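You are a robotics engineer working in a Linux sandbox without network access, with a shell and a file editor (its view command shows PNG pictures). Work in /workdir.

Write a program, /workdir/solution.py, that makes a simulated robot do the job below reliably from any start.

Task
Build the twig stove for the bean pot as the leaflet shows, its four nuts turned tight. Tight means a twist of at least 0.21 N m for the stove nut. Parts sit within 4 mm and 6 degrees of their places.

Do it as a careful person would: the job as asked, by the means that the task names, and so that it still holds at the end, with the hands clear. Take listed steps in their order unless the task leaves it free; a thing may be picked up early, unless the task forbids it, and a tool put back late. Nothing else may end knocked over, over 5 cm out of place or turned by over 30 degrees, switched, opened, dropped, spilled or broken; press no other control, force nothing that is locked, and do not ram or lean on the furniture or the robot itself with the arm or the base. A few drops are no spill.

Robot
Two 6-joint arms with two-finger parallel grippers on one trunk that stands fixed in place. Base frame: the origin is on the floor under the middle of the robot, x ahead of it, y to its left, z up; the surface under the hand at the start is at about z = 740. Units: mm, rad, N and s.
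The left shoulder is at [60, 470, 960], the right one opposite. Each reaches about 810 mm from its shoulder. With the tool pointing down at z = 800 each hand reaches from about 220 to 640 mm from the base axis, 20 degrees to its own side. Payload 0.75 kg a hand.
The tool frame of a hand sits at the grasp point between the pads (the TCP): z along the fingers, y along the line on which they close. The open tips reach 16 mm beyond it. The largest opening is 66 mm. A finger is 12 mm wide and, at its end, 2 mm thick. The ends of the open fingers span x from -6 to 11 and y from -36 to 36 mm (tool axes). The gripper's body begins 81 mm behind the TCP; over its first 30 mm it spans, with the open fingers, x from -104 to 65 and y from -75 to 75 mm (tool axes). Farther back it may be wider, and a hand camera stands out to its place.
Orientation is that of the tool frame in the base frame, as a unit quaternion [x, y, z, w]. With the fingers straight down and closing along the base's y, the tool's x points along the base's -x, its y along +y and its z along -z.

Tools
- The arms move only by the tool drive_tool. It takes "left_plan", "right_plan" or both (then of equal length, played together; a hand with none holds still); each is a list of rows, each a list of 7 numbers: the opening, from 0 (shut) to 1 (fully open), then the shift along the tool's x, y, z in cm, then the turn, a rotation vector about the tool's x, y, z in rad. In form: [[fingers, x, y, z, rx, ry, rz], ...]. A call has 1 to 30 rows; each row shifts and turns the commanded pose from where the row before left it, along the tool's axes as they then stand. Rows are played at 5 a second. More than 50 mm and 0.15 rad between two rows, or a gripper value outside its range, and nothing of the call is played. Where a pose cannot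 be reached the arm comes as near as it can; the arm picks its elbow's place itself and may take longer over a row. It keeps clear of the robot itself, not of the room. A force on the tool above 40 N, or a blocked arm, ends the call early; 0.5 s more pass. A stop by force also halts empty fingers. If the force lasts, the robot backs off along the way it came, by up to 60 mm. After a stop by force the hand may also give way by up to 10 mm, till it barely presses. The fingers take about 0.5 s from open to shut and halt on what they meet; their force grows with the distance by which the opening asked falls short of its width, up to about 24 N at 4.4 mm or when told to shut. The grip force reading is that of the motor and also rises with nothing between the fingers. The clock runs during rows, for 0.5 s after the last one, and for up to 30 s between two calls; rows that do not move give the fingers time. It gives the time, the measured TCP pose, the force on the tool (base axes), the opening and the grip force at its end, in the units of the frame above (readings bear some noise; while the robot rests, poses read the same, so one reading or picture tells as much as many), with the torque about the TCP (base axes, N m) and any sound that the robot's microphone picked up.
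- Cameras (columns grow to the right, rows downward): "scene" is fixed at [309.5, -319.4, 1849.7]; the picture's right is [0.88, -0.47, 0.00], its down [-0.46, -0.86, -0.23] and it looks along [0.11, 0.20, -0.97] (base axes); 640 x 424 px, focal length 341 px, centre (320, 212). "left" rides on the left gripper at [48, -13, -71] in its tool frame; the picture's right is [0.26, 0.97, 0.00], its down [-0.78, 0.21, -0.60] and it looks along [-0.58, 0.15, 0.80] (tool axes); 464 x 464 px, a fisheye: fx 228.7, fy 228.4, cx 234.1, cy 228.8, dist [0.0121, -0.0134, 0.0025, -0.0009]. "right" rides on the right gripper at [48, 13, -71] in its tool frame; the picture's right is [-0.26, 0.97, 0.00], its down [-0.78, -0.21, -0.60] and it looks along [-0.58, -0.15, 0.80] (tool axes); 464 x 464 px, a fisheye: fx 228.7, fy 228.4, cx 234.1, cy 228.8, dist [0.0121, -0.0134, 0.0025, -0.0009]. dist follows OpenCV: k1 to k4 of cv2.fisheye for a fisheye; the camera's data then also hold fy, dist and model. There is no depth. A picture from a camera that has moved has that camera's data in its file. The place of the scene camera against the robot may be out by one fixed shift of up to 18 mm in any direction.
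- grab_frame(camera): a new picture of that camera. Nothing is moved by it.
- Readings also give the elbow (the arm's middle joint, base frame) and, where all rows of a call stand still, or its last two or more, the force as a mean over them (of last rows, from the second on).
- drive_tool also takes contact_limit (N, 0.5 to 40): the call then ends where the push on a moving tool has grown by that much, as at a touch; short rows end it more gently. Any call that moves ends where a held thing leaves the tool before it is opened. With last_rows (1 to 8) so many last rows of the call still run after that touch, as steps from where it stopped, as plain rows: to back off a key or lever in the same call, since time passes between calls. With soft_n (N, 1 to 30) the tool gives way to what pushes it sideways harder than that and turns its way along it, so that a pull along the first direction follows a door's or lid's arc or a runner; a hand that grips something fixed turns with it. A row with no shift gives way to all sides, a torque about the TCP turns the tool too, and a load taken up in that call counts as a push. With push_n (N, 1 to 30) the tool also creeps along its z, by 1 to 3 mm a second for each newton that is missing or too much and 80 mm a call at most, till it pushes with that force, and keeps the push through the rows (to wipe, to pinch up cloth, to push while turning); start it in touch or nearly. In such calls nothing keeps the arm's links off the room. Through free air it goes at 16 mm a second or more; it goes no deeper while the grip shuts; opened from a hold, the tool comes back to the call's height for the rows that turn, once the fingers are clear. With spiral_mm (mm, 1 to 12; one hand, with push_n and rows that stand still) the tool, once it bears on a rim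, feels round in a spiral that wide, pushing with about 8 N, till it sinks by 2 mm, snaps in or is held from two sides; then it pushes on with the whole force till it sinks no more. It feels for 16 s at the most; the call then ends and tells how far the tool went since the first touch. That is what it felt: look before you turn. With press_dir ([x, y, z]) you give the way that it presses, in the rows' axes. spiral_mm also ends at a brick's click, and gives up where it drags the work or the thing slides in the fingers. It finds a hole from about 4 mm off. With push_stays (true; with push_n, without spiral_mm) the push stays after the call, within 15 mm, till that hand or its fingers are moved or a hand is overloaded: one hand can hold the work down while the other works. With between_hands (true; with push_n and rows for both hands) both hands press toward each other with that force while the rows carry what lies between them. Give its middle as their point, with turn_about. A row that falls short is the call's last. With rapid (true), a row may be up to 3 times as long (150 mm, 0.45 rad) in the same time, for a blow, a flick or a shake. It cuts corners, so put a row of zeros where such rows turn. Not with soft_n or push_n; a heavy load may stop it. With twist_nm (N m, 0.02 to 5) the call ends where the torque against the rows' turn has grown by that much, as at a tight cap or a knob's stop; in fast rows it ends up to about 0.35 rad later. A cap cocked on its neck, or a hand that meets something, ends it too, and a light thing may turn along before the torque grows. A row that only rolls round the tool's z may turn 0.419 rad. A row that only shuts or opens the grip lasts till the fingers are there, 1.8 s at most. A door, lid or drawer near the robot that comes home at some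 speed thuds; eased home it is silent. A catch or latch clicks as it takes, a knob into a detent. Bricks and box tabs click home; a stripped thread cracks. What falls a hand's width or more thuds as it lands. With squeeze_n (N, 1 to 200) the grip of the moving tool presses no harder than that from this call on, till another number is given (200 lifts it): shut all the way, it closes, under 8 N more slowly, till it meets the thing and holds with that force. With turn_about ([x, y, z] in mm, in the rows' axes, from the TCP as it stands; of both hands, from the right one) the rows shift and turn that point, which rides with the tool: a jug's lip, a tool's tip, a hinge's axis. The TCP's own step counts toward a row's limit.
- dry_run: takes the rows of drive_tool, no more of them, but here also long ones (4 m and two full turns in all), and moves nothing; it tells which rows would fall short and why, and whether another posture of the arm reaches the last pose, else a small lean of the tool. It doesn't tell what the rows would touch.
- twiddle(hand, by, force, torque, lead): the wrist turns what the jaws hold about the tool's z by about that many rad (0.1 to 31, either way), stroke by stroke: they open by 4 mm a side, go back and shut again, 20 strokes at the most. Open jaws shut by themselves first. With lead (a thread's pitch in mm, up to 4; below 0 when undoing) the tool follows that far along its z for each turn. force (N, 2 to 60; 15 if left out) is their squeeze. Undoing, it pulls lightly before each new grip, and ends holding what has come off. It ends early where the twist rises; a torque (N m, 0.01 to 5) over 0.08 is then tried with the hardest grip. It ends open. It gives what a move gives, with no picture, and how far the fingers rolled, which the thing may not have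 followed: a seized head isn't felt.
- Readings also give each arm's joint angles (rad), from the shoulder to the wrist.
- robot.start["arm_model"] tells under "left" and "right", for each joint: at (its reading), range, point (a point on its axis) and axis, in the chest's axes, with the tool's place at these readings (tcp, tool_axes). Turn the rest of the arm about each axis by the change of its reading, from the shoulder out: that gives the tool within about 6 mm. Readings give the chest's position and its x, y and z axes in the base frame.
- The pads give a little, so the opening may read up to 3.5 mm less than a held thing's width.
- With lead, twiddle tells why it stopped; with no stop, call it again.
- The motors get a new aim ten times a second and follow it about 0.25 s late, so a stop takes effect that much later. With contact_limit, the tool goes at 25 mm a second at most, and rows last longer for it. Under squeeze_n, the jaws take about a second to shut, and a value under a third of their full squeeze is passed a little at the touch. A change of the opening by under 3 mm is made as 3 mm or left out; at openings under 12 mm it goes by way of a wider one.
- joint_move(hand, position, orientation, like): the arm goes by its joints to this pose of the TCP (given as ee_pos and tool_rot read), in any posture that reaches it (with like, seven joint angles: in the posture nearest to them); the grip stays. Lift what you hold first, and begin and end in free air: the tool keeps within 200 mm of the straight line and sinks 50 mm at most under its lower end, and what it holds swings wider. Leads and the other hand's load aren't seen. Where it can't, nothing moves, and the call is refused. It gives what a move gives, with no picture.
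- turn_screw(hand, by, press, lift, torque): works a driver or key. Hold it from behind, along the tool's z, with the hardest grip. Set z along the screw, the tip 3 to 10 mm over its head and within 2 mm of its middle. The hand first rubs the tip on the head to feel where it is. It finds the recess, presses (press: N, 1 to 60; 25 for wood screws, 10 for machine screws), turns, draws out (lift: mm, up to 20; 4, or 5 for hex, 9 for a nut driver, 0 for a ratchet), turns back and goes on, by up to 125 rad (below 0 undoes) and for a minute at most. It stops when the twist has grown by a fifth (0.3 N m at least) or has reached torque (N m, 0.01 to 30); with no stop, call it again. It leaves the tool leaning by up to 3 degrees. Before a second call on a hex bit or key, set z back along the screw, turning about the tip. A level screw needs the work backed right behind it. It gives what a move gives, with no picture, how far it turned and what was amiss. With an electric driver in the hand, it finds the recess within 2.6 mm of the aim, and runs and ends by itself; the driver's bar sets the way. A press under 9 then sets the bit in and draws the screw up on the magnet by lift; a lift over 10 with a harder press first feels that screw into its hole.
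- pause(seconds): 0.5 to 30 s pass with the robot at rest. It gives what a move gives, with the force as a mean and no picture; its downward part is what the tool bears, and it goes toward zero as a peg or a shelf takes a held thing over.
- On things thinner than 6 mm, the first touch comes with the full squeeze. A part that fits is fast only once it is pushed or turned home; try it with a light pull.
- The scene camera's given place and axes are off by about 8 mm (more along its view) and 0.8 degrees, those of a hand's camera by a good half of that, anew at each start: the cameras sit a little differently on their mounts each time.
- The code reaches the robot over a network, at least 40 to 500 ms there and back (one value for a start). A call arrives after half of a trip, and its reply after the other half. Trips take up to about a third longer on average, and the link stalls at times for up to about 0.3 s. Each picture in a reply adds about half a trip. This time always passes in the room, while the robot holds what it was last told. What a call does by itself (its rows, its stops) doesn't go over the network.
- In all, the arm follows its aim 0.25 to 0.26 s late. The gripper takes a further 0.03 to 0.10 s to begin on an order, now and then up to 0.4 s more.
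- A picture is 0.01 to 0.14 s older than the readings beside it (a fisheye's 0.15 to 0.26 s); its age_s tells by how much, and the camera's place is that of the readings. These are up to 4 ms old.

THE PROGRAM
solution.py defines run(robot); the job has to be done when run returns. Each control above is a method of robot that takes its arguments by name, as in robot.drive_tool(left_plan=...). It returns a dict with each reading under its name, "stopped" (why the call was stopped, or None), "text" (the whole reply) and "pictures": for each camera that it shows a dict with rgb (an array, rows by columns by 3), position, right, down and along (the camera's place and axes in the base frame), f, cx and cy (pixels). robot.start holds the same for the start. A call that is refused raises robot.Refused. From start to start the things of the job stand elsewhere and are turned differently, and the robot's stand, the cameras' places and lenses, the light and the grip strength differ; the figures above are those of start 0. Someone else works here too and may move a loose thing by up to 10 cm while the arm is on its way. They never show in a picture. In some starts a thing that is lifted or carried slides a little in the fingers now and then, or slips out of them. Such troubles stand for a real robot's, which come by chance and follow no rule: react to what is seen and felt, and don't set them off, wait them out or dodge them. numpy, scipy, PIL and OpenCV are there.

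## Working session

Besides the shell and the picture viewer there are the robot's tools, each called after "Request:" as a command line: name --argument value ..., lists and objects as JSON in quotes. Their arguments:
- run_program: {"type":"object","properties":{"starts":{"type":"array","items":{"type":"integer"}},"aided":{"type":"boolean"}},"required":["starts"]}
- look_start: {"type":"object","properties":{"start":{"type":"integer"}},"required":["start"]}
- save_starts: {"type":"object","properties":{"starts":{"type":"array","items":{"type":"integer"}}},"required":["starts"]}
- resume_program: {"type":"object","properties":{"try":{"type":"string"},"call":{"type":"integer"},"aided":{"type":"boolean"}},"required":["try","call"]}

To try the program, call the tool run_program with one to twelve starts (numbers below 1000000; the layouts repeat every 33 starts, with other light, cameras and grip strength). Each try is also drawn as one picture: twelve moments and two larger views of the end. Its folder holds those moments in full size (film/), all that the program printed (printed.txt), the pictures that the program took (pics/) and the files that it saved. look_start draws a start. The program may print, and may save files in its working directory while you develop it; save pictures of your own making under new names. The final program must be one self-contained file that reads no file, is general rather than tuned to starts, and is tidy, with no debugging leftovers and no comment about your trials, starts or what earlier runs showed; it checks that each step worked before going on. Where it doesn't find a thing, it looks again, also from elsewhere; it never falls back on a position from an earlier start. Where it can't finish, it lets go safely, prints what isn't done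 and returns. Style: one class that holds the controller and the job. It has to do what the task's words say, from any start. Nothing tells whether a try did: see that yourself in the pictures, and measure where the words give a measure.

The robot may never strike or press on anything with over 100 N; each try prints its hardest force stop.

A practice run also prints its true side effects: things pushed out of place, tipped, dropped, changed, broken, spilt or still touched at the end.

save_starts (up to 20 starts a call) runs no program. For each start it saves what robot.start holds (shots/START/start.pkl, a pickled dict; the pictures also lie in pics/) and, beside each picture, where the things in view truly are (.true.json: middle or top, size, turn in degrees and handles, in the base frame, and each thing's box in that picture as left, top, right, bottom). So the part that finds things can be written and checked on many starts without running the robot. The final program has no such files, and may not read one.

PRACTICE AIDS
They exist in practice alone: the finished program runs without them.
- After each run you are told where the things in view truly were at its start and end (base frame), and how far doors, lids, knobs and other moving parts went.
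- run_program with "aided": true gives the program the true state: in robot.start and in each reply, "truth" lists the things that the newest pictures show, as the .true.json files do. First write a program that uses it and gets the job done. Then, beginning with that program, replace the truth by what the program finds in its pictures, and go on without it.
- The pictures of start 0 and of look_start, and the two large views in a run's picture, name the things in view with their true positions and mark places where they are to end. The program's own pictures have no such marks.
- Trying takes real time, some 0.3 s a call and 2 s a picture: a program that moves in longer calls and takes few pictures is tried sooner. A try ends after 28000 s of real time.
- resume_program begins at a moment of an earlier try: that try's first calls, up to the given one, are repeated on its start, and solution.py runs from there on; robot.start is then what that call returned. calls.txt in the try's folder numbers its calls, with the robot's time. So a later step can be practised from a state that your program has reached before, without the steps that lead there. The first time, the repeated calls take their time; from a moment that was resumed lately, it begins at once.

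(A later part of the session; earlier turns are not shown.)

```bash
cd /workdir/dev; cat src/g_robot.py src/e_arm.py
```

```text
# --------------------------------------------------------------------------------- the robot

VIEW_TURNS = np.array([rotation(lean * DEG * spin[:3, 0]) @ roll[:3, :3] @ DOWN
                       for lean, count in ((0, 1), (15, 8), (30, 8)) for spin in spins(count) for roll in spins(18)])
SURVEY = {"left": [(20, 30), (-60, 0), (80, 150), (60, 380), (-100, 420), (-140, 260), (-140, 90)],
          "right": [(20, -30), (-70, 0), (150, -130), (165, -290), (110, -430), (-80, -440), (-20, -260),
                    (-150, -300), (-150, -100)]}
RELAY_EFFORT = 3.0
TIGHT = 0.3


class Setback(Exception):
    """A step did not work out and has to be tried afresh."""


class StoveBuilder:
    """The robot's controller and the job."""

    def __init__(self, robot):
        self.robot = robot
        self.left, self.right = self.arms = Arm("left"), Arm("right")
        self.fixtures = [Thing(TABLE_TOP, pose()), Thing(STAND, pose())]
        self.board = self.base = None
        self.parts = []
        self.step = self.in_work = None
        self.setbacks = 0
        self.random = np.random.default_rng(0)
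        self.read(robot.start)
        for arm in self.arms:
            if "pictures" not in robot.start or arm.side not in robot.start["pictures"]: break #DEV
            self.find_mount(arm)

    def things(self, *but):
        """All that is known to stand about, but for these things and for what the hands hold."""
        left_out = [*but, self.left.load, self.right.load]
        return [thing for thing in self.fixtures + self.parts if thing not in left_out]

    def other(self, arm):
        return self.left if arm is self.right else self.right

    # ---- moving

    def read(self, reply):
        for arm in self.arms:
            arm.read(reply)
        return reply

    def swing(self, arm, joints):
        """Moves by the joints, after which the arm's command is known exactly."""
        arm.command, = arm.commands([joints])
        tool = arm.links(arm.command)[-1]
        self.read(self.robot.joint_move(
            hand=arm.side, position=tool[:3, 3].tolist(), orientation=Rotation.from_matrix(tool[:3, :3]).as_quat().tolist(),
            like=np.insert(arm.command * arm.signs, 2, 0).tolist()))

    def play(self, arm, path, rest=0, **options):
        """Takes the joints along a path, one point of it a row, and adds `rest` rows that stand still.

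        Tells whether the move was ended by a twist that the options set as its limit.
        """
        whole = [arm.command]
        for command in arm.commands(list(path) + [path[-1]] * rest):
            size = norm(arm.row(whole[-1], command).reshape(2, 3) / [[4.8], [0.145]]).max()
            whole += list(np.linspace(whole[-1], command, 2 + int(size / (3 if "rapid" in options else 1)))[1:])
        for first in range(0, len(whole) - 1, 30):
            commands = whole[first:first + 31]
            rows = [[float(arm.opening / 66), *arm.row(*pair).tolist()] for pair in zip(commands, commands[1:])]
            reply = self.robot.drive_tool(**{f"{arm.side}_plan": rows}, **options)
            arm.command = commands[-1]
            self.read(reply)
            if reply["stopped"] or "out of reach" in reply["text"]:
                arm.target, arm.command = arm.joints, arm.joints + arm.sag(arm.joints) + arm.lead
                if "torque grew" in reply["text"]:
                    return True
                raise Setback(reply["stopped"] or "a pose was out of reach")
        return False

    @staticmethod
    def pace(arm, corners, stride):
        """Joint readings along a path with these corners, up to `stride` mm apart, with gentle ends."""
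        fine = np.vstack([np.linspace(a, b, 8, endpoint=False) for a, b in zip(corners, corners[1:])] + [corners[-1]])
        tools = np.array([arm.links(joints)[-1] for joints in fine])
        shifts = norm(np.diff(tools[:, :3, 3], axis=0))
        turns = norm(np.diff(tools[:, :3, :3], axis=0).reshape(-1, 9)) / 2 ** 0.5
        lengths = np.r_[0, np.cumsum(np.max([shifts, 350 * turns, 200 * np.abs(np.diff(fine, axis=0)).max(1)], 0) + 1e-9)]
        count = int(np.ceil(lengths[-1] / stride))
        steps = np.r_[0.3, 0.7, np.ones(count - 1), 0.7, 0.3] if count > 1 else np.ones(1)
        marks = np.cumsum(steps) / steps.sum() * lengths[-1]
        return np.array([np.interp(marks, lengths, column) for column in fine.T]).T

    def slide(self, arm, goal, stride=12, rest=0, **options):
        """Moves the tool along a straight line."""
        corners = arm.solve(between(arm.tool_at(arm.target), pose(arm.trim) @ goal, np.linspace(0, 1, 6)))
        if (arm.leeway(corners[1:]) < -0.08).any():
            raise Setback("a straight move would leave the arm's reach")
        self.play(arm, self.pace(arm, corners, stride), rest, **options)

    def settle(self, arm, goal, point, within, stride=6, tries=4):
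        """Slides to the goal, and trims the way till the given point of the tool is within so much of its place."""
        for count in range(tries):
            self.slide(arm, goal, stride)
            miss = carry(goal, point) - carry(arm.tool, point)
            self.note('settle', miss) #DEV
            if miss[2] < -4 and arm.force[2] > 18:
                raise Setback("the hand has met something")
            if norm(miss / within) < 1:
                break
            arm.trim = np.clip(arm.trim + 0.6 * miss, -9, 9)

    def set_fingers(self, arm, opening, **options):
        arm.opening = opening
        self.play(arm, [arm.target], **options)

    def route(self, arm, goal, things):
        """The legs up, across and down of the lowest clear way to these joint readings; it may bend toward the robot."""
        balls = arm.balls()
        lowest = min(arm.tool[2, 3], arm.tool_at(goal)[2, 3])
        ways = itertools.product(np.arange(lowest, max(lowest + 1, 1100), 20), (0, 60, 130))
        ends = arm.tools_at([arm.rise(joints, 1000)[-1] for joints in (arm.target, goal)])
        room = min(14, clearance(ends, balls, things).min() - 2)
        for height, detour in sorted(ways, key=sum):
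            up, down = arm.rise(arm.target, height), arm.rise(goal, height)[::-1]
            midway = (up[-1] + down[0]) / 2
            if detour:
                midway = np.clip(arm.solve(pose(-detour * X) @ arm.tool_at(midway)), arm.LOW + 0.04, arm.HIGH - 0.04)
            across = [up[-1], midway, down[0]]
            if clearance(arm.tools_at(self.pace(arm, across, 15)), balls, things).min() > room:
                return up, across, down
        raise Setback("there is no clear way for the hand")

    def travel(self, arm, tool, opening=None, rest=1):
        """Takes the tool to a pose over the top of everything; the other arm makes way."""
        if tool is not arm.home:
            self.park(self.other(arm))
        arm.opening = arm.opening if opening is None else opening
        legs = self.route(arm, arm.solve(tool), self.things())
        path = np.vstack([self.pace(arm, leg, stride) for leg, stride in zip(legs, (30, 42, 25)) if len(leg) > 1])
        arm.parked, arm.trim = False, np.zeros(3)
        self.play(arm, path, rest)

    def park(self, arm):
        if not arm.parked:
            self.travel(arm, arm.home, rest=0)
            arm.parked = True

    # ---- seeing

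    def grab(self, camera):
        return Picture(self.robot.grab_frame(camera=camera)["pictures"][camera])

    def look(self, arm):
        """A new picture from the arm's camera, with its fingers masked."""
        picture = self.grab(arm.side)
        picture.arm, picture.joints, picture.frame = arm, arm.joints, arm.tool @ arm.mount
        for piece in Hand(arm.width).pieces():
            picture.cover(carry(inverse(arm.mount), piece))
        self.keep(picture) #DEV
        return picture

    def viewpoint(self, arm, target, distance, slant, screens, obstacles, shunned=(), floor=0):
        """The cost and the tool's pose of the best view of the target, at about this distance and slant.

        The view is to be from another side than the shunned points.
        """
        turns = np.tile(VIEW_TURNS, (4, 1, 1))
        stretch = np.repeat([1, 1.25, 1.6, 2.2], len(VIEW_TURNS))
        sights = turns @ arm.mount[:3, :3] @ unit(Z - 0.38 * Y)
        eyes = target - distance * stretch[:, None] * sights
        tools = poses(eyes - turns @ arm.mount[:3, 3], turns)
        joints = arm.solve(tools)
        costs = (4 * stretch + 4 * np.abs(np.arccos(-sights[:, 2]) - slant) + 0.4 * norm(joints - arm.joints)
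                 + 10 * screened(eyes, target, screens) + self.random.random(len(eyes)))
        for point in shunned:
            costs += 4 * np.exp(-(norm(sights - unit(target - point)) / 0.5) ** 2)
        order = np.argsort(costs)
        order = order[(arm.leeway(joints[order]) > 0.1) & (tools[order, 2, 3] > floor)]
        for some in np.array_split(order, len(order) // 40 + 1):
            free = some[clearance(tools[some], arm.balls(), obstacles) > 24]
            if len(free):
                return costs[free[0]], tools[free[0]]
        return np.inf, None

    def find_mount(self, arm):
        """Learns where the camera sits from how it shows the open fingers."""
        picture = Picture(self.robot.start["pictures"][arm.side])
        picture.frame = pose()
        match = Fit([picture], Hand(arm.width), inverse(arm.mount), doubt(4.5, 0.3, arm.mount)).best(8)
        arm.mount = inverse(match.pose)

    def overview(self):
        """Finds the board and the base roughly with the scene camera; the arms move if they hide them."""
        for waist in (0.0, 0.5, 0.9, 0.25):
            for arm in self.arms[::-1]:
                self.swing(arm, arm.solve(arm.home) + waist * arm.sign * np.eye(6)[0])
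            scene, robot = self.grab("scene"), self.fixtures + self.left.bulk() + self.right.bulk()
            stances = [pose(Z * BOARD_TOP, rotation(Z * angle * DEG)) for angle in range(-10, 11, 2)]
            guesses = scan([scene], LAID_BOARD, stances, grid(280, 620, -300, 200, 6), most=300)[:3]
            board = max((Fit([scene], LAID_BOARD, guess, doubt(5, (0.3, 0.3, 1.5)), robot[1:]).best()
                         for _, guess in guesses), key=merit)
            guesses = scan([scene], BASE, spins(72), carry(board.pose, grid(-130, 200, -200, 200, 6)), most=200)[:6]
            base = max((Fit([scene], BASE, guess, doubt(4, (1, 1, 3)), robot[1:]).best(2)
                        for _, guess in guesses), key=merit)
            in_view = base.length * norm(scene.eye - base.pose[:3, 3]) / scene.focal[0]
            self.note('overview', board.share, base.share, in_view) #DEV
            if min(board.share, base.share) > 0.5 and in_view > 1500:
                level = upright(board.pose, BOARD_TOP)
                self.board = Thing(BOARD, level)
                self.base = Thing(BASE, upright(level @ inverse(board.pose) @ base.pose, BOARD_TOP))
                return
        raise Setback("the board and the base were not found")

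    def survey(self):
        """Pictures of all of the board and of the table around it."""
        pictures = []
        for arm in self.arms:
            taken = []
            for x, y in SURVEY[arm.side]:
                target = carry(self.board.pose, (x, y, 15))
                _, tool = self.viewpoint(arm, target, 255, 15 * DEG, [], self.things(), [each.eye for each in taken], 940)
                if tool is not None:
                    self.travel(arm, tool, 66)
                    taken.append(self.look(arm))
            self.park(arm)
            pictures += taken
        return pictures

    def calibrate(self, pictures):
        """Learns the arms' errors, and the poses of the base and the board."""
        marks = [self.base, self.board, Thing(TOP, self.board.pose @ pose((60, 328, 10)))]
        spreads = [doubt(4, (1.5, 2, 1)), doubt(0.4, 0.1), doubt((3, 3, 0.4), (0.1, 0.1, 1))]
        calibration = Calibration(self.arms, marks, spreads, doubt((15, 15, 0), (0, 0, 1), self.board.pose))

        def seek(picture, mark):
            return picture, mark, calibration.seek(picture, mark, marks + [Thing(RACKED, self.board.pose)])

        for arm in self.arms:
            own = [picture for picture in pictures if picture.arm is arm]
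            first = max((seek(picture, self.base) for picture in own[:3]), key=lambda sighting: sighting[2].merit)
            calibration.learn(*first)
            for picture, mark in itertools.product(own, marks):
                if (picture, mark) != first[:2]:
                    calibration.learn(*seek(picture, mark))
        for picture in pictures:
            picture.frame = picture.arm.tool_at(picture.joints) @ picture.arm.mount
        self.say('calibrated', len(calibration.misses), np.sort(calibration.misses)[-3:].astype(int)) #DEV

    def get_bearings(self):
        """Learns where the cameras, the arms and all things of the job are."""
        self.fixtures, self.parts = self.fixtures[:2], []
        self.overview()
        leaflet = Thing(LEAFLET, self.board.pose @ pose((-15, -15, 0)))
        aside = min(self.board.pose[1, 3], -18)
        self.right.elbow_room = 20 - aside
        self.fixtures += [self.board, self.base, leaflet, Thing(WALL_AND_SILL, pose(Y * aside))]
        pictures = self.survey()
        self.checkpoint('surveyed') #DEV
        self.calibrate(pictures)
        leaflet.pose = self.board.pose
        self.search([kind for kind in STEPS for _ in kind.seats], pictures, 2)
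# -------------------------------------------------------------------------------------- arms

class Hand:
    """The gripper at a given opening, in the tool frame."""

    EDGES = [((8.52, 0.97, 19.14), (19.09, 24.47, -34.31), 40), ((-0.9, 0.02, 17.08), (-24.04, 6.25, -48.32), 40),
             ((9.31, 0.04, 16.88), (-0.9, 0.02, 17.08), 8), ((9.31, 0.04, 16.88), (19.18, 6.14, -37.4), 20),
             ((2.65, 1.92, -0.66), (-15.69, 6.91, -52.02), 25), ((2.65, 1.92, -0.66), (10.57, 5.89, -40.8), 20)]
    SCREWS = [(12.45, 8.07, -61.2), (0.57, 7.9, -61.22), (-11.19, 7.68, -61.25)]
    TIP = np.array([(9.3, 0, 17), (9.3, 2, 17), (-1, 0, 17), (-1, 2, 17)])
    KNEE = np.array([(19.5, 6, -38), (19.5, 25.5, -37), (-21, 5.5, -38), (-21, 25.5, -37)])
    ROOT = np.array([(x, y, z) for x in (-26, 19.5) for y in (6.5, 26.5) for z in (-50, -80)])
    BULGE = np.array([(18 + 11 * np.cos(angle), y, -48.5 + 11 * np.sin(angle))
                      for angle in np.linspace(-2, 2, 11) for y in (6.3, 26.5)])

    def __init__(self, opening):
        self.opening = opening

    def both(self, points):
        return [(points + Y * self.opening / 2) * [1, side, 1] for side in SIDES]

    def outline(self, eye):
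        """The edges of the fingers that show to the hand's own camera."""
        points, runs = [], []
        for start, end, count in self.EDGES:
            points.append(start + np.linspace(0.04, 0.9, count)[:, None] * np.subtract(end, start))
            runs.append(np.tile(np.subtract(end, start) / count, (count, 1)))
        outward = np.array([rotation(Y * index * np.pi / 4)[0] for index in range(8)])
        for screw in self.SCREWS:
            points.append(screw + 0.9 * outward)
            runs.append(np.cross(Y, outward))
        runs = np.vstack(runs)
        return np.vstack(self.both(np.vstack(points))), np.vstack([runs * [1, side, 1] for side in SIDES])

    def hides(self, points, eye):
        return np.zeros(len(points), bool)

    def pieces(self):
        """Corners of convex pieces that cover the fingers."""
        pieces = (np.vstack([self.TIP, self.KNEE]), np.vstack([self.KNEE, self.ROOT]), self.BULGE)
        return [finger for piece in pieces for finger in self.both(piece)]

    def fingers(self):
        """The fingers as a stack of boxes."""
        layers = [self.TIP + share * (self.KNEE - self.TIP) for share in (0, 0.1, 0.2, 0.35, 0.5, 0.75, 1)]
        pieces = [np.vstack(pair) for pair in zip(layers, layers[1:] + [np.vstack([self.ROOT, self.BULGE])])]
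        return Shape([np.c_[finger.min(0), finger.max(0)] for piece in pieces for finger in self.both(piece)])

    def balls(self, camera_side):
        """Balls (x, y, z, radius) that cover the fingers, the gripper's body, the camera and the wrist."""
        balls = []
        for share in (0, 0.07, 0.15, 0.25, 0.38, 0.54, 0.74, 1):
            corners = self.TIP + share * (self.KNEE - self.TIP)
            radius = (corners[1, 1] - corners[0, 1]) / 2
            row = np.linspace(corners[:2].mean(0) - 0.7 * radius * X, corners[2:].mean(0) + 0.7 * radius * X, 3)
            balls += [(*centre, radius) for centre in np.vstack(self.both(row - Z))]
        balls += [(*centre, 16) for centre in np.vstack(self.both(np.array([(-14, 16, -58), (16, 16, -54)])))]
        balls += [(x, y, -87, 15) for x in (-12, 10) for y in np.linspace(-64, 64, 9)]
        balls += [(55, 15 * camera_side, -79, 15), (34, 12 * camera_side, -85, 10)]
        balls += [(x, y, z, 15) for x, z in ((-48, -122), (-76, -119), (-98, -109)) for y in (-12, 12)]
        balls += [(0, 0, -115, 30)] + [(0, 0, z, 45) for z in (-150, -180, -210)]
        return np.array(balls)


class Arm:
    """One arm: its geometry, what has been learnt of its errors, and its latest readings.

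    The six joints are waist, shoulder, elbow, forearm roll, wrist pitch and wrist roll. To get them
    to their `target`, their `command` allows for sag and runs ahead by a `lead` against friction.
    `trim` shifts the tool's goals by as much as it still misses them.
    """

    UPPER, CRANK, FORE, HAND = 305.85, 0.19595, 300.0, 199.8
    LOW = np.array([-2.4, -0.21, 0.36, -2.9, 0.3, -2.95])
    HIGH = np.array([2.4, 1.19, 2.8, 2.9, 2.16, 2.95])
    MOUNT = pose((48.3, 12.9, -70.6), Rotation.from_matrix(
        [[-0.25668, -0.77553, -0.57677], [0.9665, -0.20576, -0.15345], [0.00033, -0.59684, 0.80236]]).as_matrix())
    LINK = Shape(rods=[(0, 0, 45, -40, 300)])
    ERROR_SPREAD = np.array([0.02, 0.03, 0.03, 0.04, 0.04, 0.08, 0.015, 0.015, 0.015, 0.015])

    def __init__(self, side):
        self.side = side
        self.sign = 1 if side == "right" else -1
        self.signs = np.array([self.sign, 1, 1, self.sign, 1, self.sign])
        self.shoulder = np.array([60, -470 * self.sign, 960.0])
        self.mount = np.diag([1, self.sign, 1, 1]) @ self.MOUNT @ np.diag([self.sign, 1, 1, 1])
        self.errors = np.zeros(10)
        self.joints = self.target = self.lead = self.command = np.zeros(6)
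        self.trim = self.force = np.zeros(3)
        self.width = self.opening = 66.0
        self.load = self.grip = self.hold = None
        self.home, self.parked = pose((355, -455 * self.sign, 965), DOWN), True
        self.elbow_room = np.inf

    def links(self, joints):
        """The frames of the six joints and of the tool, by the drawings."""
        frame, frames = pose(self.shoulder), []
        reaches = (0, 0, self.UPPER, self.FORE, 0, 0)
        for axis, reach, angle in zip((Z, Y, Y, Z, Y, Z), reaches, joints + self.CRANK * np.array([0, 1, -1, 0, 0, 0])):
            frame = frame @ pose(Z * reach, rotation(axis * angle))
            frames.append(frame)
        return frames + [frame @ pose(Z * self.HAND)]

    def jacobian(self, joints, point=(0, 0, 0)):
        """How a point of the tool shifts, and the tool turns, with each joint."""
        *frames, tool = self.links(joints)
        axes = np.array([frame[:3, column] for frame, column in zip(frames, (2, 1, 1, 2, 1, 2))])
        return np.hstack([np.cross(axes, carry(tool, point) - np.array(frames)[:, :3, 3]), axes]).T

    def burden(self, joints):
        """Roughly how hard the arm's weight turns each joint, in parts of the most that it can."""
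        _, shoulder, elbow, roll, pitch, _ = joints.T
        level, steep = np.sin(shoulder + elbow), np.cos(shoulder + elbow)
        on_elbow = level + 0.3 * (steep * np.sin(pitch) * np.cos(roll) + level * np.cos(pitch))
        return np.array([0 * level, 0.8 * np.sin(shoulder + self.CRANK) + 0.5 * on_elbow, on_elbow,
                         -level * np.sin(pitch) * np.sin(roll),
                         level * np.cos(pitch) * np.cos(roll) + steep * np.sin(pitch), 0 * level]).T

    def bend(self, joints):
        """By how much the joints truly stand beyond their readings."""
        return self.errors[:6] + np.r_[0, self.errors[6:], 0] * self.burden(joints)

    def tool_at(self, joints):
        return self.links(joints + self.bend(joints))[-1]

    @property
    def tool(self):
        return self.tool_at(self.joints)

    def tools_at(self, path):
        return np.array([self.tool_at(joints) for joints in path])

    def bulk(self):
        """The arm and its hand as things that can be in the way."""
        _, upper, fore, *_, tool = self.links(self.joints + self.bend(self.joints))
        return [Thing(self.LINK, upper), Thing(self.LINK, fore), Thing(GRIPPER, tool),
                Thing(Hand(self.width).fingers(), tool)]

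    def balls(self):
        """Balls in the tool's frame that cover the hand and what it holds."""
        balls = Hand(max(self.width, self.opening)).balls(self.sign)
        if self.load:
            balls = np.vstack([balls, self.load.shape.balls @ self.hold.T + np.r_[self.hold[:3, 3], 0]])
        return balls

    def solve(self, tools):
        """The joint readings for one or more true poses of the tool; the elbow is straight if they are too far."""
        wrist = self.wrist(tools)
        cosine = np.clip((norm(wrist) ** 2 - self.UPPER ** 2 - self.FORE ** 2) / (2 * self.UPPER * self.FORE), -1, 1)
        waist, elbow = np.arctan2(wrist[..., 1], wrist[..., 0]), np.arccos(cosine)
        shoulder = (np.arctan2(norm(wrist[..., :2]), wrist[..., 2])
                    - np.arctan2(self.FORE * np.sin(elbow), self.UPPER + self.FORE * cosine))
        rest = Rotation.from_euler("zy", -np.stack([waist, shoulder + elbow], -1)).as_matrix() @ tools[..., :3, :3]
        true = np.stack([waist, shoulder - self.CRANK, elbow + self.CRANK, np.arctan2(rest[..., 1, 2], rest[..., 0, 2]),
                         np.arccos(np.clip(rest[..., 2, 2], -1, 1)), np.arctan2(rest[..., 2, 1], -rest[..., 2, 0])], -1)
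        return true - self.bend(true - self.bend(true))

    def wrist(self, tools):
        return tools[..., :3, 3] - self.HAND * tools[..., :3, 2] - self.shoulder

    def rise(self, joints, height):
        """The joints' way straight up to this height; it bends inward rather than straighten the elbow."""
        tool = self.tool_at(joints)
        climb = height - tool[2, 3]
        if climb < 1:
            return [joints]
        tools = np.array([raised(tool, step) for step in np.linspace(0, climb, int(climb / 20) + 2)[1:]])
        wrists, reach = self.wrist(tools), max(592, norm(self.wrist(tool)))
        excess = norm(wrists[:, :2]) - np.sqrt(reach ** 2 - wrists[:, 2] ** 2)
        tools[:, :2, 3] -= unit(wrists[:, :2]) * np.maximum(excess, 0)[:, None]
        return [joints, *np.clip(self.solve(tools), self.LOW + 0.04, self.HIGH - 0.04)]

    def leeway(self, joints):
        """How far the joints are from the nearest of their limits, or from taking the elbow to the wall."""
        outward = -self.sign * np.sin(joints[..., 0]) * (100 + self.UPPER * np.sin(joints[..., 1] + self.CRANK))
        limits = np.minimum((joints - self.LOW) * [1, 1, 0.45, 1, 1, 1], self.HIGH - joints).min(-1)
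        return np.minimum(limits, (self.elbow_room - outward) / 150)

    def sag(self, joints):
        """How far each joint's command has to stand off to bear the weight of the arm and its load."""
        loaded = 4e-6 * self.load.kind.weight * self.jacobian(joints)[2] if self.load else 0
        return loaded - np.array([0, 0.02, 0.007, 0.005, 0.005, 0]) * self.burden(joints)

    def slack(self, joints):
        """How far each joint's command has to run ahead to overcome its friction."""
        return (np.array([2.5, 5, 4, 3, 4, 1.5]) + np.array([0, 10, 4, 2, 2, 0]) * np.abs(self.burden(joints))) / 1000

    def read(self, reply):
        """Takes in the readings; the tool's position is read more finely than the joints."""
        joints = np.delete(reply[f"{self.side}_joint angles"], 2) * self.signs
        miss = reply[f"{self.side}_ee_pos"] - self.links(joints)[-1][:3, 3]
        joints = joints + np.linalg.pinv(self.jacobian(joints)[:3]) @ miss
        self.joints, self.width = joints, reply[f"{self.side}_width"]
        self.force = np.array(reply[f"{self.side}_ft_force"])
        if self.load:
            self.load.pose = self.tool @ self.hold

    def overload(self, joints, weight, point):
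        """By how much the arm and a weight at this point are a greater burden than the shoulder can lift."""
        return self.burden(joints)[..., 1] + weight * norm((point - self.shoulder)[:2]) / 7000 - 1.62

    def eased(self, joints):
        """These joint angles; but while the shoulder can't lift, other joints stand in for its short moves upward."""
        if not self.load or self.overload(self.joints, self.load.kind.weight, self.load.middle) < 0:
            return joints
        lack = np.clip(self.joints[1] - joints[1], 0, 0.04)
        motion = self.jacobian(joints, self.hold[:3, 3])[:3]
        waist, elbow, pitch = -lack * np.linalg.solve(motion[:, ::2], motion[:, 1])
        return joints + [waist, max(lack - 0.015, 0), elbow, 0, pitch, 0]

    def row(self, before, after):
        """The shift (cm) and the turn of the tool from one command to another."""
        return to_change(inverse(self.links(before)[-1]) @ self.links(after)[-1]) / [10, 10, 10, 1, 1, 1]

    def commands(self, path):
        """Moves the target along the path, and gives the commands that make the joints follow it."""
        result = []
        for joints in path:
            slack = self.slack(joints)
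            self.target, self.lead = joints, np.clip(self.lead + 4 * (joints - self.target), -slack, slack)
            result.append(np.clip(self.eased(joints) + self.sag(joints) + self.lead, self.LOW, self.HIGH))
        return result
```

```bash
cd /workdir/dev; cat src/a_head.py src/b_shape.py src/c_parts.py
```

```text
"""Builds the twig stove with two arms, guided by the hand cameras.

Lengths are in mm and angles in rad. A pose is a 4 x 4 matrix that takes points of a frame into
its parent's; a small change of pose is six numbers, a shift and a rotation vector.
"""
import itertools
from functools import cached_property

import cv2
import numpy as np
from scipy.linalg import block_diag
from scipy.optimize import linear_sum_assignment
from scipy.spatial.transform import Rotation

cv2.setNumThreads(1)

DEG = np.pi / 180
X, Y, Z = np.eye(3)
DOWN = np.diag([-1.0, 1, -1])


# ------------------------------------------------------------------------------------- poses

def pose(place=(0, 0, 0), turn=None):
    result = np.eye(4)
    result[:3, 3] = place
    if turn is not None:
        result[:3, :3] = turn
    return result


def poses(places, turns):
    result = np.tile(np.eye(4), (len(places), 1, 1))
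    result[:, :3, 3], result[:, :3, :3] = places, turns
    return result


def rotation(vector):
    return cv2.Rodrigues(np.asarray(vector, float))[0]


def rotation_vector(matrix):
    return Rotation.from_matrix(matrix[:3, :3]).as_rotvec()


def turned(vector):
    return pose(turn=rotation(vector))


def inverse(frame):
    return pose(-frame[:3, :3].T @ frame[:3, 3], frame[:3, :3].T)


def carry(frame, points):
    return np.asarray(points) @ frame[:3, :3].T + frame[:3, 3]


def carry_all(frames, points):
    return points @ frames[:, :3, :3].transpose(0, 2, 1) + frames[:, None, :3, 3]


def from_change(change):
    return pose(change[:3], rotation(change[3:]))


def to_change(frame):
    return np.r_[frame[:3, 3], rotation_vector(frame)]


def raised(frame, height, up=Z):
    return pose(height * up) @ frame


def upright(frame, height):
    """The frame set level at this height."""
    return pose((*frame[:2, 3], height), rotation(Z * np.arctan2(frame[1, 0], frame[0, 0])))


def spins(count):
    """So many evenly spread turns about the z axis."""
    return np.array([turned(Z * 2 * np.pi * index / count) for index in range(count)])


def grid(x0, x1, y0, y1, step):
    return np.array([(x, y, 0) for x in np.arange(x0, x1 + 1, step) for y in np.arange(y0, y1 + 1, step)], float)


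def between(start, end, shares):
    """Poses on the straight way from one pose to another."""
    twist = rotation_vector(end @ inverse(start))
    return np.array([pose(start[:3, 3] + share * (end - start)[:3, 3], rotation(share * twist) @ start[:3, :3])
                     for share in shares])


def norm(vectors):
    return np.linalg.norm(vectors, axis=-1)


def unit(vectors):
    return vectors / (norm(vectors)[..., None] + 1e-12)


def adjoint(frame):
    """Takes a small change of pose from a frame into its parent."""
    result = np.kron(np.eye(2), frame[:3, :3])
    result[:3, 3:] = np.cross(frame[:3, 3], frame[:3, :3].T).T
    return result


def doubt(shift, turn, about=None):
    """Covariance of a pose; shift (mm) and turn (degrees) are deviations in the frame `about`."""
    spread = np.diag(np.r_[np.ones(3) * shift, np.ones(3) * turn * DEG] ** 2)
    return spread if about is None else adjoint(about) @ spread @ adjoint(about).T
def show(frame): return (to_change(frame) / [1, 1, 1, DEG, DEG, DEG]).round(1) #DEV

# ------------------------------------------------------------------------------------ shapes

class Shape:
    """A solid of boxes (x0, x1, y0, y1, z0, z1) and rods (x, y, radius, z0, z1), less bores.

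    Bores are given like rods. Rings (centre, axis, radius) are further outlines on its faces.
    Between the two heights `rounded` it shows no edges; if `chamfered`, only its silhouette counts close by.
    """

    def __init__(self, boxes=(), rods=(), bores=(), rings=(), rounded=(0, 0), chamfered=False, step=2.5):
        boxes = np.sort(np.array(boxes, float).reshape(-1, 3, 2))
        self.low, self.high = boxes[..., 0], boxes[..., 1]
        self.rods = np.array(rods, float).reshape(-1, 5)
        self.bores = np.array(bores, float).reshape(-1, 5)
        self.rings, self.rounded, self.chamfered, self.step = rings, rounded, chamfered, step
        corners = [self.low, self.high]
        for x, y, radius, z0, z1 in self.rods:
            corners.append([[x - radius, y - radius, z0], [x + radius, y + radius, z1]])
        corners = np.vstack(corners)
        self.bounds = np.array([corners.min(0), corners.max(0)])
        self.middle = self.bounds.mean(0)
        self.radius = norm(self.bounds[1] - self.middle)

    @staticmethod
    def _rod_distance(points, rods):
        across = np.hypot(points[:, None, 0] - rods[:, 0], points[:, None, 1] - rods[:, 1]) - rods[:, 2]
        along = np.maximum(rods[:, 3] - points[:, None, 2], points[:, None, 2] - rods[:, 4])
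        outside = np.hypot(np.maximum(across, 0), np.maximum(along, 0))
        return (outside + np.minimum(np.maximum(across, along), 0)).min(1, initial=1e6)

    def distance(self, points):
        """Distance of each point from the surface, below zero inside."""
        beyond = np.maximum(self.low - points[:, None], points[:, None] - self.high)
        boxes = norm(np.maximum(beyond, 0)) + np.minimum(beyond.max(2), 0)
        solid = np.minimum(boxes.min(1, initial=1e6), self._rod_distance(points, self.rods))
        return np.maximum(solid, -self._rod_distance(points, self.bores))

    def _line(self, start, end):
        count = max(1, round(norm(end - start) / self.step))
        share = (np.arange(count)[:, None] + 0.5) / count
        return start + share * (end - start), np.tile((end - start) / count, (count, 1))

    def _circle(self, centre, axis, radius):
        count = max(12, round(2 * np.pi * radius / self.step))
        angle = np.arange(count)[:, None] * 2 * np.pi / count
        first = np.roll(axis, 1)
        outward = np.cos(angle) * first + np.sin(angle) * np.cross(axis, first)
        return centre + radius * outward, np.cross(axis, outward) * 2 * np.pi * radius / count, outward

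    @cached_property
    def creases(self):
        """Points on the solid's edges, each with the short piece of edge that it stands for."""
        pieces = []
        for low, high in zip(self.low, self.high):
            for axis, first, second in itertools.product(range(3), (0, 1), (0, 1)):
                start = np.where(np.roll([0, first, second], axis), high, low)
                end = np.where(np.roll([1, first, second], axis), high, low)
                points, runs = self._line(start, end)
                pieces.append((points, runs, np.tile(np.roll(Y, axis), (len(points), 1))))
        for x, y, radius, *heights in np.vstack([self.rods, self.bores]):
            pieces += [self._circle(np.array([x, y, z]), Z, radius) for z in heights]
        points, runs, first = (np.vstack(column) for column in zip(*pieces))
        second = np.cross(unit(runs), first)
        filled = sum(self.distance(points + a * first + b * second) < 0
                     for a, b in itertools.product((-0.2, 0.2), repeat=2))
        rings = [self._circle(np.array(centre, float), axis, radius) for centre, axis, radius in self.rings]
        return (np.vstack([points[filled % 2 == 1]] + [ring[0] for ring in rings]),
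                np.vstack([runs[filled % 2 == 1]] + [ring[1] for ring in rings]))

    def outline(self, eye):
        """The edges, and the flanks of the rods as seen from this point."""
        pieces = [self.creases]
        for x, y, radius, z0, z1 in self.rods:
            away = np.hypot(eye[0] - x, eye[1] - y)
            if away > 1.2 * radius:
                for side in (-1, 1):
                    angle = np.arctan2(eye[1] - y, eye[0] - x) + side * np.arccos(radius / away)
                    foot = np.array([x + radius * np.cos(angle), y + radius * np.sin(angle), 0])
                    pieces.append(self._line(foot + z0 * Z, foot + z1 * Z))
        points, runs = (np.vstack(column) for column in zip(*pieces))
        sharp = (points[:, 2] <= self.rounded[0]) | (points[:, 2] >= self.rounded[1])
        if self.chamfered and norm(eye) < 165:
            sharp &= self.distance(points + unit(points - eye)) > -0.01
        return points[sharp], runs[sharp]

    @cached_property
    def balls(self):
        """Balls (x, y, z, radius) of no size along the edges, which stand for the solid on a move."""
        points = self.creases[0]
        points = points[np.unique(np.round(points / 7), axis=0, return_index=True)[1]]
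        return np.c_[points, np.zeros(len(points))]

    @staticmethod
    def _through_circles(points, ways, rods):
        dx, dy = points[:, :1] - rods[:, 0], points[:, 1:2] - rods[:, 1]
        square = ways[:, :1] ** 2 + ways[:, 1:2] ** 2
        nearest = -(dx * ways[:, :1] + dy * ways[:, 1:2]) / square
        half = np.sqrt(np.maximum(nearest ** 2 - (dx * dx + dy * dy - rods[:, 2] ** 2) / square, 0))
        return nearest - half, nearest + half

    @staticmethod
    def _through_slabs(points, ways, low, high):
        enter, leave = 0.0, np.inf
        for axis in range(points.shape[1]):
            first = (low[:, axis] - points[:, axis, None]) / ways[:, axis, None]
            second = (high[:, axis] - points[:, axis, None]) / ways[:, axis, None]
            enter = np.maximum(enter, np.minimum(first, second))
            leave = np.minimum(leave, np.maximum(first, second))
        return enter, leave

    def hides(self, points, eye, margin=-0.05):
        """Which points the solid, grown by the margin, hides from the eye."""
        ways = unit(eye - points) + 1e-9
        enter, leave = self._through_slabs(points, ways, self.bounds[:1] - margin, self.bounds[1:] + margin)
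        hidden = (enter < leave)[:, 0]
        if not hidden.any():
            return hidden
        points, ways = points[hidden], ways[hidden]
        rods = self.rods + margin * np.array([0, 0, 1, -1, 1])
        box_in, box_out = self._through_slabs(points, ways, self.low - margin, self.high + margin)
        end_in, end_out = self._through_slabs(points[:, 2:], ways[:, 2:], rods[:, 3:4], rods[:, 4:])
        rod_in, rod_out = self._through_circles(points, ways, rods)
        enter = np.hstack([box_in, np.maximum(end_in, rod_in)])
        leave = np.hstack([box_out, np.minimum(end_out, rod_out)])
        struck = (enter < leave) & (enter < norm(eye - points)[:, None])
        for bore in self.bores - margin * np.array([0, 0, 1, 0, 0]):
            bore_in, bore_out = self._through_circles(points, ways, bore[None])
            struck &= (enter < bore_in) | (leave > bore_out)
        hidden[hidden] = struck.any(1)
        return hidden


class Thing:
    """A shape at a pose. A part of the stove also has a kind."""

    def __init__(self, shape, frame, kind=None):
        self.shape, self.pose, self.kind, self.fitted = shape, frame, kind, False

    @property
    def middle(self):
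        return carry(self.pose, self.shape.middle)


class Place:
    """Where a part can be put: a pose on the base, the top or the board.

    entry: the height over it at which the part begins to be guided
    fall: the height over it at which the part is let go
    onward: the effort of getting the part from here to its seat
    """

    def __init__(self, host, frame, entry=0.0, fall=0.0, onward=np.inf):
        self.host, self.frame, self.entry, self.fall, self.onward = host, frame, entry, fall, onward

    @property
    def pose(self):
        return self.host.pose @ self.frame

    @property
    def up(self):
        return self.host.pose[:3, 2]

    def over(self, frames, height):
        return raised(frames, height, self.up)

    def bears_out(self, match):
        """Whether a match begun here shows a part that is here; one that has gone deep in can't be far off."""
        return match.share > 0.42 and match.surprise < 20 + self.entry / 2

    def has(self, part):
        """Whether the part sits here; a nut may still be up on its stud."""
        seen = inverse(self.pose) @ part.pose
        askew = min(norm(rotation_vector(seen @ fold)) for fold in part.kind.folds)
        return (norm(seen[:2, 3]) < 3.5 and -3.5 < seen[2, 3] < max(3.5, 1.2 * self.fall)
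                and askew < (12 if part.kind.round else 4) * DEG)


def screened(points, eye, things):
    """Which of the points the things hide from the eye."""
    hidden = np.zeros(len(points), bool)
    for thing in things:
        back = inverse(thing.pose)
        hidden |= thing.shape.hides(carry(back, points), carry(back, eye), 0.7)
    return hidden


def clearance(frames, balls, things, most=30.0):
    """For each frame, the least gap between the things and the balls that ride in that frame."""
    centres = carry_all(frames, balls[:, :3])
    radii = np.broadcast_to(balls[:, 3], centres.shape[:2])
    gaps = np.full(radii.shape, most)
    for thing in things:
        near = norm(centres - thing.middle) < thing.shape.radius + radii + gaps
        local = carry(inverse(thing.pose), centres[near])
        close = norm(local - np.clip(local, *thing.shape.bounds)) <= np.maximum(radii[near] + gaps[near], 0)
        near[near] = close
        gaps[near] = np.minimum(gaps[near], thing.shape.distance(local[close]) - radii[near])
    return gaps.min(1)


def gap_at(point, things):
    return min(thing.shape.distance(carry(inverse(thing.pose), [point]))[0] for thing in things)

# ------------------------------------------------------------------------------------- parts

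def mirrored(boxes):
    """The boxes and their mirror images to the left and right."""
    return [(x0, x1, side * y0, side * y1, z0, z1) for x0, x1, y0, y1, z0, z1 in boxes for side in SIDES]


def all_round(boxes):
    """The boxes and their copies on the other three sides of a square."""
    result = list(boxes)
    for _ in range(3):
        boxes = [(-y0, -y1, x0, x1, z0, z1) for x0, x1, y0, y1, z0, z1 in boxes]
        result += boxes
    return result


SIDES = (-1, 1)
TABLE, BOARD_TOP = 740.0, 752.0
STUDS = [(75 * x, 75 * y) for x in SIDES for y in SIDES]
REST_HOLES = [(61, 0), (0, 61), (-61, 0), (0, -61)]
VENTS = [((14.5 * index, 1.5 * side, 89), Y, 2.7) for index in range(-3, 4) for side in SIDES]

BRICK_RACKS, WALL_RACKS = (-130, -178, -226), (-273, -313, -353, -393)
STRIP_HOLES = (-135, -185, -235, -285, -339, -381)

SLAB_AND_STRIP = [(-160, 160, -425, 425, -12, 0), (-100, -70, -401, -115, 0, 16)]
BOARD = Shape(
    SLAB_AND_STRIP
    + [(30, 120, y + 2 * side, y + 6.5 * side, 0, 20) for y in WALL_RACKS for side in SIDES]
    + [(50, 110, y + 11 * side, y + 16 * side, 0, 18) for y in BRICK_RACKS for side in SIDES],
    bores=[(-85, y, 4.5, 0.3, 16) for y in STRIP_HOLES])
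BASE = Shape(
    [(-134.3, 87, -87.2, 87.2, 10.5, 20.1), (69.5, 72, -47, 47, 20, 30.2)]
    + mirrored([(-47, 47, 69.5, 72, 20, 30.2), (46, 72, 44.4, 47, 20, 30.2),
                (44.4, 47, 46, 72, 20, 30.2), (-47, -44.4, 46, 72, 20, 30.2)])
    + all_round([(46, 48.5, -48.5, 48.5, 20, 30.2), (68.2, 82, 68.2, 82, 20, 120)]
                + mirrored([(60.5, 75, 69.5, 72.6, 20, 119), (60.5, 75, 77.5, 80.5, 20, 119)])),
    [(x, y, 3, 120, 139) for x, y in STUDS] + [(-113.2, 21 * side, 9, 20, 33.8) for side in SIDES],
    [(-113.2, 21 * side, 4.5, 20.1, 33.8) for side in SIDES])
PAN = Shape([(-44, 44, -44, 44, 0, 2)] + all_round([(42, 44, -44, 44, 0, 22)]))
GRATE = Shape([(-44, 44, 13.33 * index - 4, 13.33 * index + 4, 8, 13.2) for index in range(-3, 4)]
              + [(33 * side, 44 * side, -44, 44, 8, 13.2) for side in SIDES] + [(-17.7, 17.7, -3.6, 3.6, 13, 29)]
              + all_round([(33, 40, 33, 40, 0, 8)]))
BRICK = Shape([(-43, 43, -9, 9, 0, 86)])
WALL = Shape([(-67, 67, -1.5, 1.5, 0, 99)], rings=VENTS)
FRONT = Shape([(-67, 67, -1.5, 1.5, 0, 31), (-67, 67, -1.5, 1.5, 79.3, 99)]
              + [(34 * side, 67 * side, -1.5, 1.5, 0, 99) for side in SIDES], rings=VENTS)
TOP = Shape([(-87, 87, -87, 87, 0, 3)], [(0, 0, 42.1, 3, 19)],
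            [(0, 0, 39, 0, 19)] + [(x, y, 4.5, 0, 3) for x, y in STUDS] + [(x, y, 4.8, 0, 3) for x, y in REST_HOLES])
NUT = Shape(rods=[(0, 0, 8, 0, 3.8), (0, 0, 13.8, 3.8, 15)], bores=[(0, 0, 3.7, 0, 15)], step=0.8)
REST = Shape(rods=[(0, 0, 3.6, 0, 13), (0, 0, 9.5, 13, 41), (0, 0, 7.2, 41, 45)], rounded=(40.9, 44.9), step=0.8)
BAR = Shape([(-28.7, 28.7, -5.9, 5.9, 23.8, 36)], [(21 * side, 0, 3.5, 0, 23.8) for side in SIDES],
            chamfered=True, step=1)
STOVE = Shape([(-135, 87, -87, 87, 0, 20), (-122, -104, -30, 30, 0, 34), (-89, 89, -89, 89, 0, 155)])
RACKED_BOXES = ([(37, 123, y - 9, y + 9, 0, 86) for y in BRICK_RACKS]
                + [(8, 142, y - 1.5, y + 1.5, 0, 99) for y in WALL_RACKS])
RACKED = Shape(RACKED_BOXES)
LAID_BOARD = Shape(SLAB_AND_STRIP + RACKED_BOXES + [(-27, 147, 241, 415, 10, 13)])
LEAFLET = Shape([(180 + 45 * step, 650, -40, 540, -12, 35 + 42 * step) for step in range(5)])
WALL_AND_SILL = Shape([(-300, 1000, -700, -615, 0, 1800), (-300, 1000, -700, -545, 1140, 1240)])
TABLE_TOP = Shape([(180, 1000, -900, 900, TABLE - 40, TABLE)])
STAND = Shape([(-200, 183, -650, 650, 700, 836)], [(60, 470 * side, 70, 836, 1000) for side in SIDES])
GRIPPER = Shape([(-25, 25, -78, 78, -100, -72), (25, 68, -30, 30, -95, -64), (-112, 0, -27, 27, -135, -94),
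                 (-30, 30, -30, 30, -235, -100)])
PINCH = np.array([4.0, 0, 11])


def at(x, y, z, heading=0):
    return pose((x, y, z), rotation(Z * heading * DEG))


class Kind:
    """What all parts of one sort have in common.

    folds: in how many turns about its z axis the part is the same; None if it is round
    seats: its places on the base; those of the nuts and the rests are on the top
    racks: the places on the board that are made for it
    leans: the turns (degrees) by which it may be tipped when it lies about
    poises: the leans (degrees) in which it may be laid down on the way
    pinches: where to take it, the best first: frames along whose y axis the fingers close, each with the width there
    tilts: by how many degrees the hand may lean, about the line on which the fingers close
    gape: the room to leave at each finger
    entry, fall: those of its seats
    weight: in N, where it is enough to make the arm sag
    """

    def __init__(self, name, shape, folds, seats, racks, leans, poises, pinches, tilts, gape, entry, fall=0, weight=0):
        self.name, self.shape, self.seats, self.racks = name, shape, seats, racks
        self.gape, self.entry, self.fall, self.weight = gape, entry, fall, weight
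        self.round, self.small = folds is None, shape.radius < 50
        self.folds = spins(folds or 20)
        self.stances = [stance for lean in [0 * X, *leans] for stance in self._stances(lean, 24 if self.small else 48)]
        self.poises = [stance for lean in poises for stance in self._stances(lean * X, 8 if self.small else 12)]
        self.grips, self.widths, self.strains = map(np.array, zip(*[
            (pinch @ pose(turn=rotation(Y * tilt * DEG) @ DOWN) @ pose(-PINCH), width, 0.2 * rank)
            for rank, group in enumerate(pinches) for pinch, width in group
            for tilt in sorted({side * tilt for tilt in tilts for side in SIDES})]))

    def squared(self, frame):
        """The same pose; a round part's is turned about its axis so that its y axis is level."""
        return frame @ turned(Z * np.arctan2(frame[2, 1], frame[2, 0])) if self.round else frame

    def flat(self, frame):
        """The pose, tipped about the part's middle so that it stands or lies flat."""
        up = frame[2, :3]
        axes = np.array([Z, unit(up * [1, 1, 0])]) if self.round else np.eye(3)
        nearest = max([*axes, *-axes], key=lambda axis: axis @ up)
        return frame @ pose(self.shape.middle) @ turned(np.cross(nearest, up)) @ pose(-self.shape.middle)

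    def _stances(self, lean, headings):
        """The part, tipped like this, with its middle over the origin and its foot on the ground, in all headings."""
        frame = turned(lean * DEG) @ pose(-self.shape.middle)
        frames = spins(headings) @ raised(frame, -carry(frame, self.shape.creases[0])[:, 2].min())
        return frames if norm(lean) % 180 else frames[:len(frames) // len(self.folds)]


ALL_TILTS = range(0, 151, 10)
PANS = Kind("ash pan", PAN, 4, [at(0, 0, 20)], [at(95, 165, 0)], [], [0],
            [[(at(x, 43, 17, heading), 2) for x in {off, -off} for heading in (0, 180)] for off in (0, 12, 24)],
            range(0, 49, 6), gape=10, entry=10.2, fall=1)
GRATES = Kind("fire grate", GRATE, 2, [at(0, 0, 34)], [at(-30, 165, 0)], [12 * X, 12 * Y], [0],
              [[(at(0, 0, 22.5), 7.2)], [(at(9 * side, 0, 22.5), 7.2) for side in SIDES], [(at(0, 0, 22.5, 90), 35.4)]],
              range(0, 49, 4), gape=11, entry=8)
BRICKS = Kind("fire brick", BRICK, 2, [at(59, 0, 20, 90), at(0, 59, 20), at(0, -59, 20)],
              [at(80, y, 0) for y in BRICK_RACKS], [90 * X], [0],
              [[(at(x, 0, 74), 18) for x in {off, -off}] for off in (0, 14, 26)], range(0, 55, 6),
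              gape=7, entry=10.2)
EDGE_PINCHES = [[(at(x, 0, 89), 3) for x in {off, -off}] for off in (0, 15, 30)]
WALLS = Kind("stove wall", WALL, 2, [at(75, 0, 20, 90), at(0, 75, 20), at(0, -75, 20)],
             [at(75, y, 0) for y in WALL_RACKS[1:]], [90 * X], [], EDGE_PINCHES, range(0, 55, 6),
             gape=8, entry=99, fall=3)
FRONTS = Kind("stove front", FRONT, 2, [at(-75, 0, 20, 90)], [at(75, WALL_RACKS[0], 0)], [90 * X], [],
              EDGE_PINCHES, range(0, 55, 6), gape=8, entry=99, fall=3)
TOPS = Kind("stove top", TOP, 4, [at(0, 0, 120)], [at(60, 328, 10)], [], [0],
            [[(at(0, 0, 0, around) @ at(0, 40.5, 11.5, heading), 3.3)
              for around in (0, 30, 60) for heading in (0, 180)]], range(0, 41, 8), gape=9, entry=19, weight=7)
NUTS = Kind("stove nut", NUT, None, [at(x, y, 3) for x, y in STUDS], [], [22 * X, 45 * X, 68 * X, 90 * X, 180 * X],
            [0, 90], [[(at(0, 0, 11), 27)]], ALL_TILTS, gape=9, entry=16, fall=8)
RESTS = Kind("pot rest", REST, None, [at(x, y, -10) for x, y in REST_HOLES],
             [at(-85, y, 3) for y in STRIP_HOLES[:4]], [70 * X, 90 * X, 180 * X], [90],
             [[(at(0, 0, 33), 19)]], ALL_TILTS, gape=10, entry=13, fall=1)
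BARS = Kind("twig bar", BAR, 2, [at(-113.2, 0, 20, 90)], [at(-85, np.mean(STRIP_HOLES[4:]), 0, 90)],
            [17 * Y, 65 * X, 90 * X, 115 * X, 180 * X], [90],
            [[(at(0, 0, 31), 11.8)] + [(at(0, 0, 30) @ turned(90 * side * DEG * X), 12.2) for side in SIDES],
             [(at(0, 0, 31, 90), 57.4)]], ALL_TILTS, gape=10, entry=13.8, fall=1)
SOCKET_GRIPS = np.array([at(-113.2, 21 * side, 28, heading) @ pose(turn=rotation(Y * tilt * DEG) @ DOWN) @ pose(-PINCH)
                         for side in SIDES for heading in (90, -90) for tilt in range(-30, 31, 10)])
STEPS = [PANS, GRATES, BRICKS, WALLS, FRONTS, TOPS, NUTS, RESTS, BARS]
```

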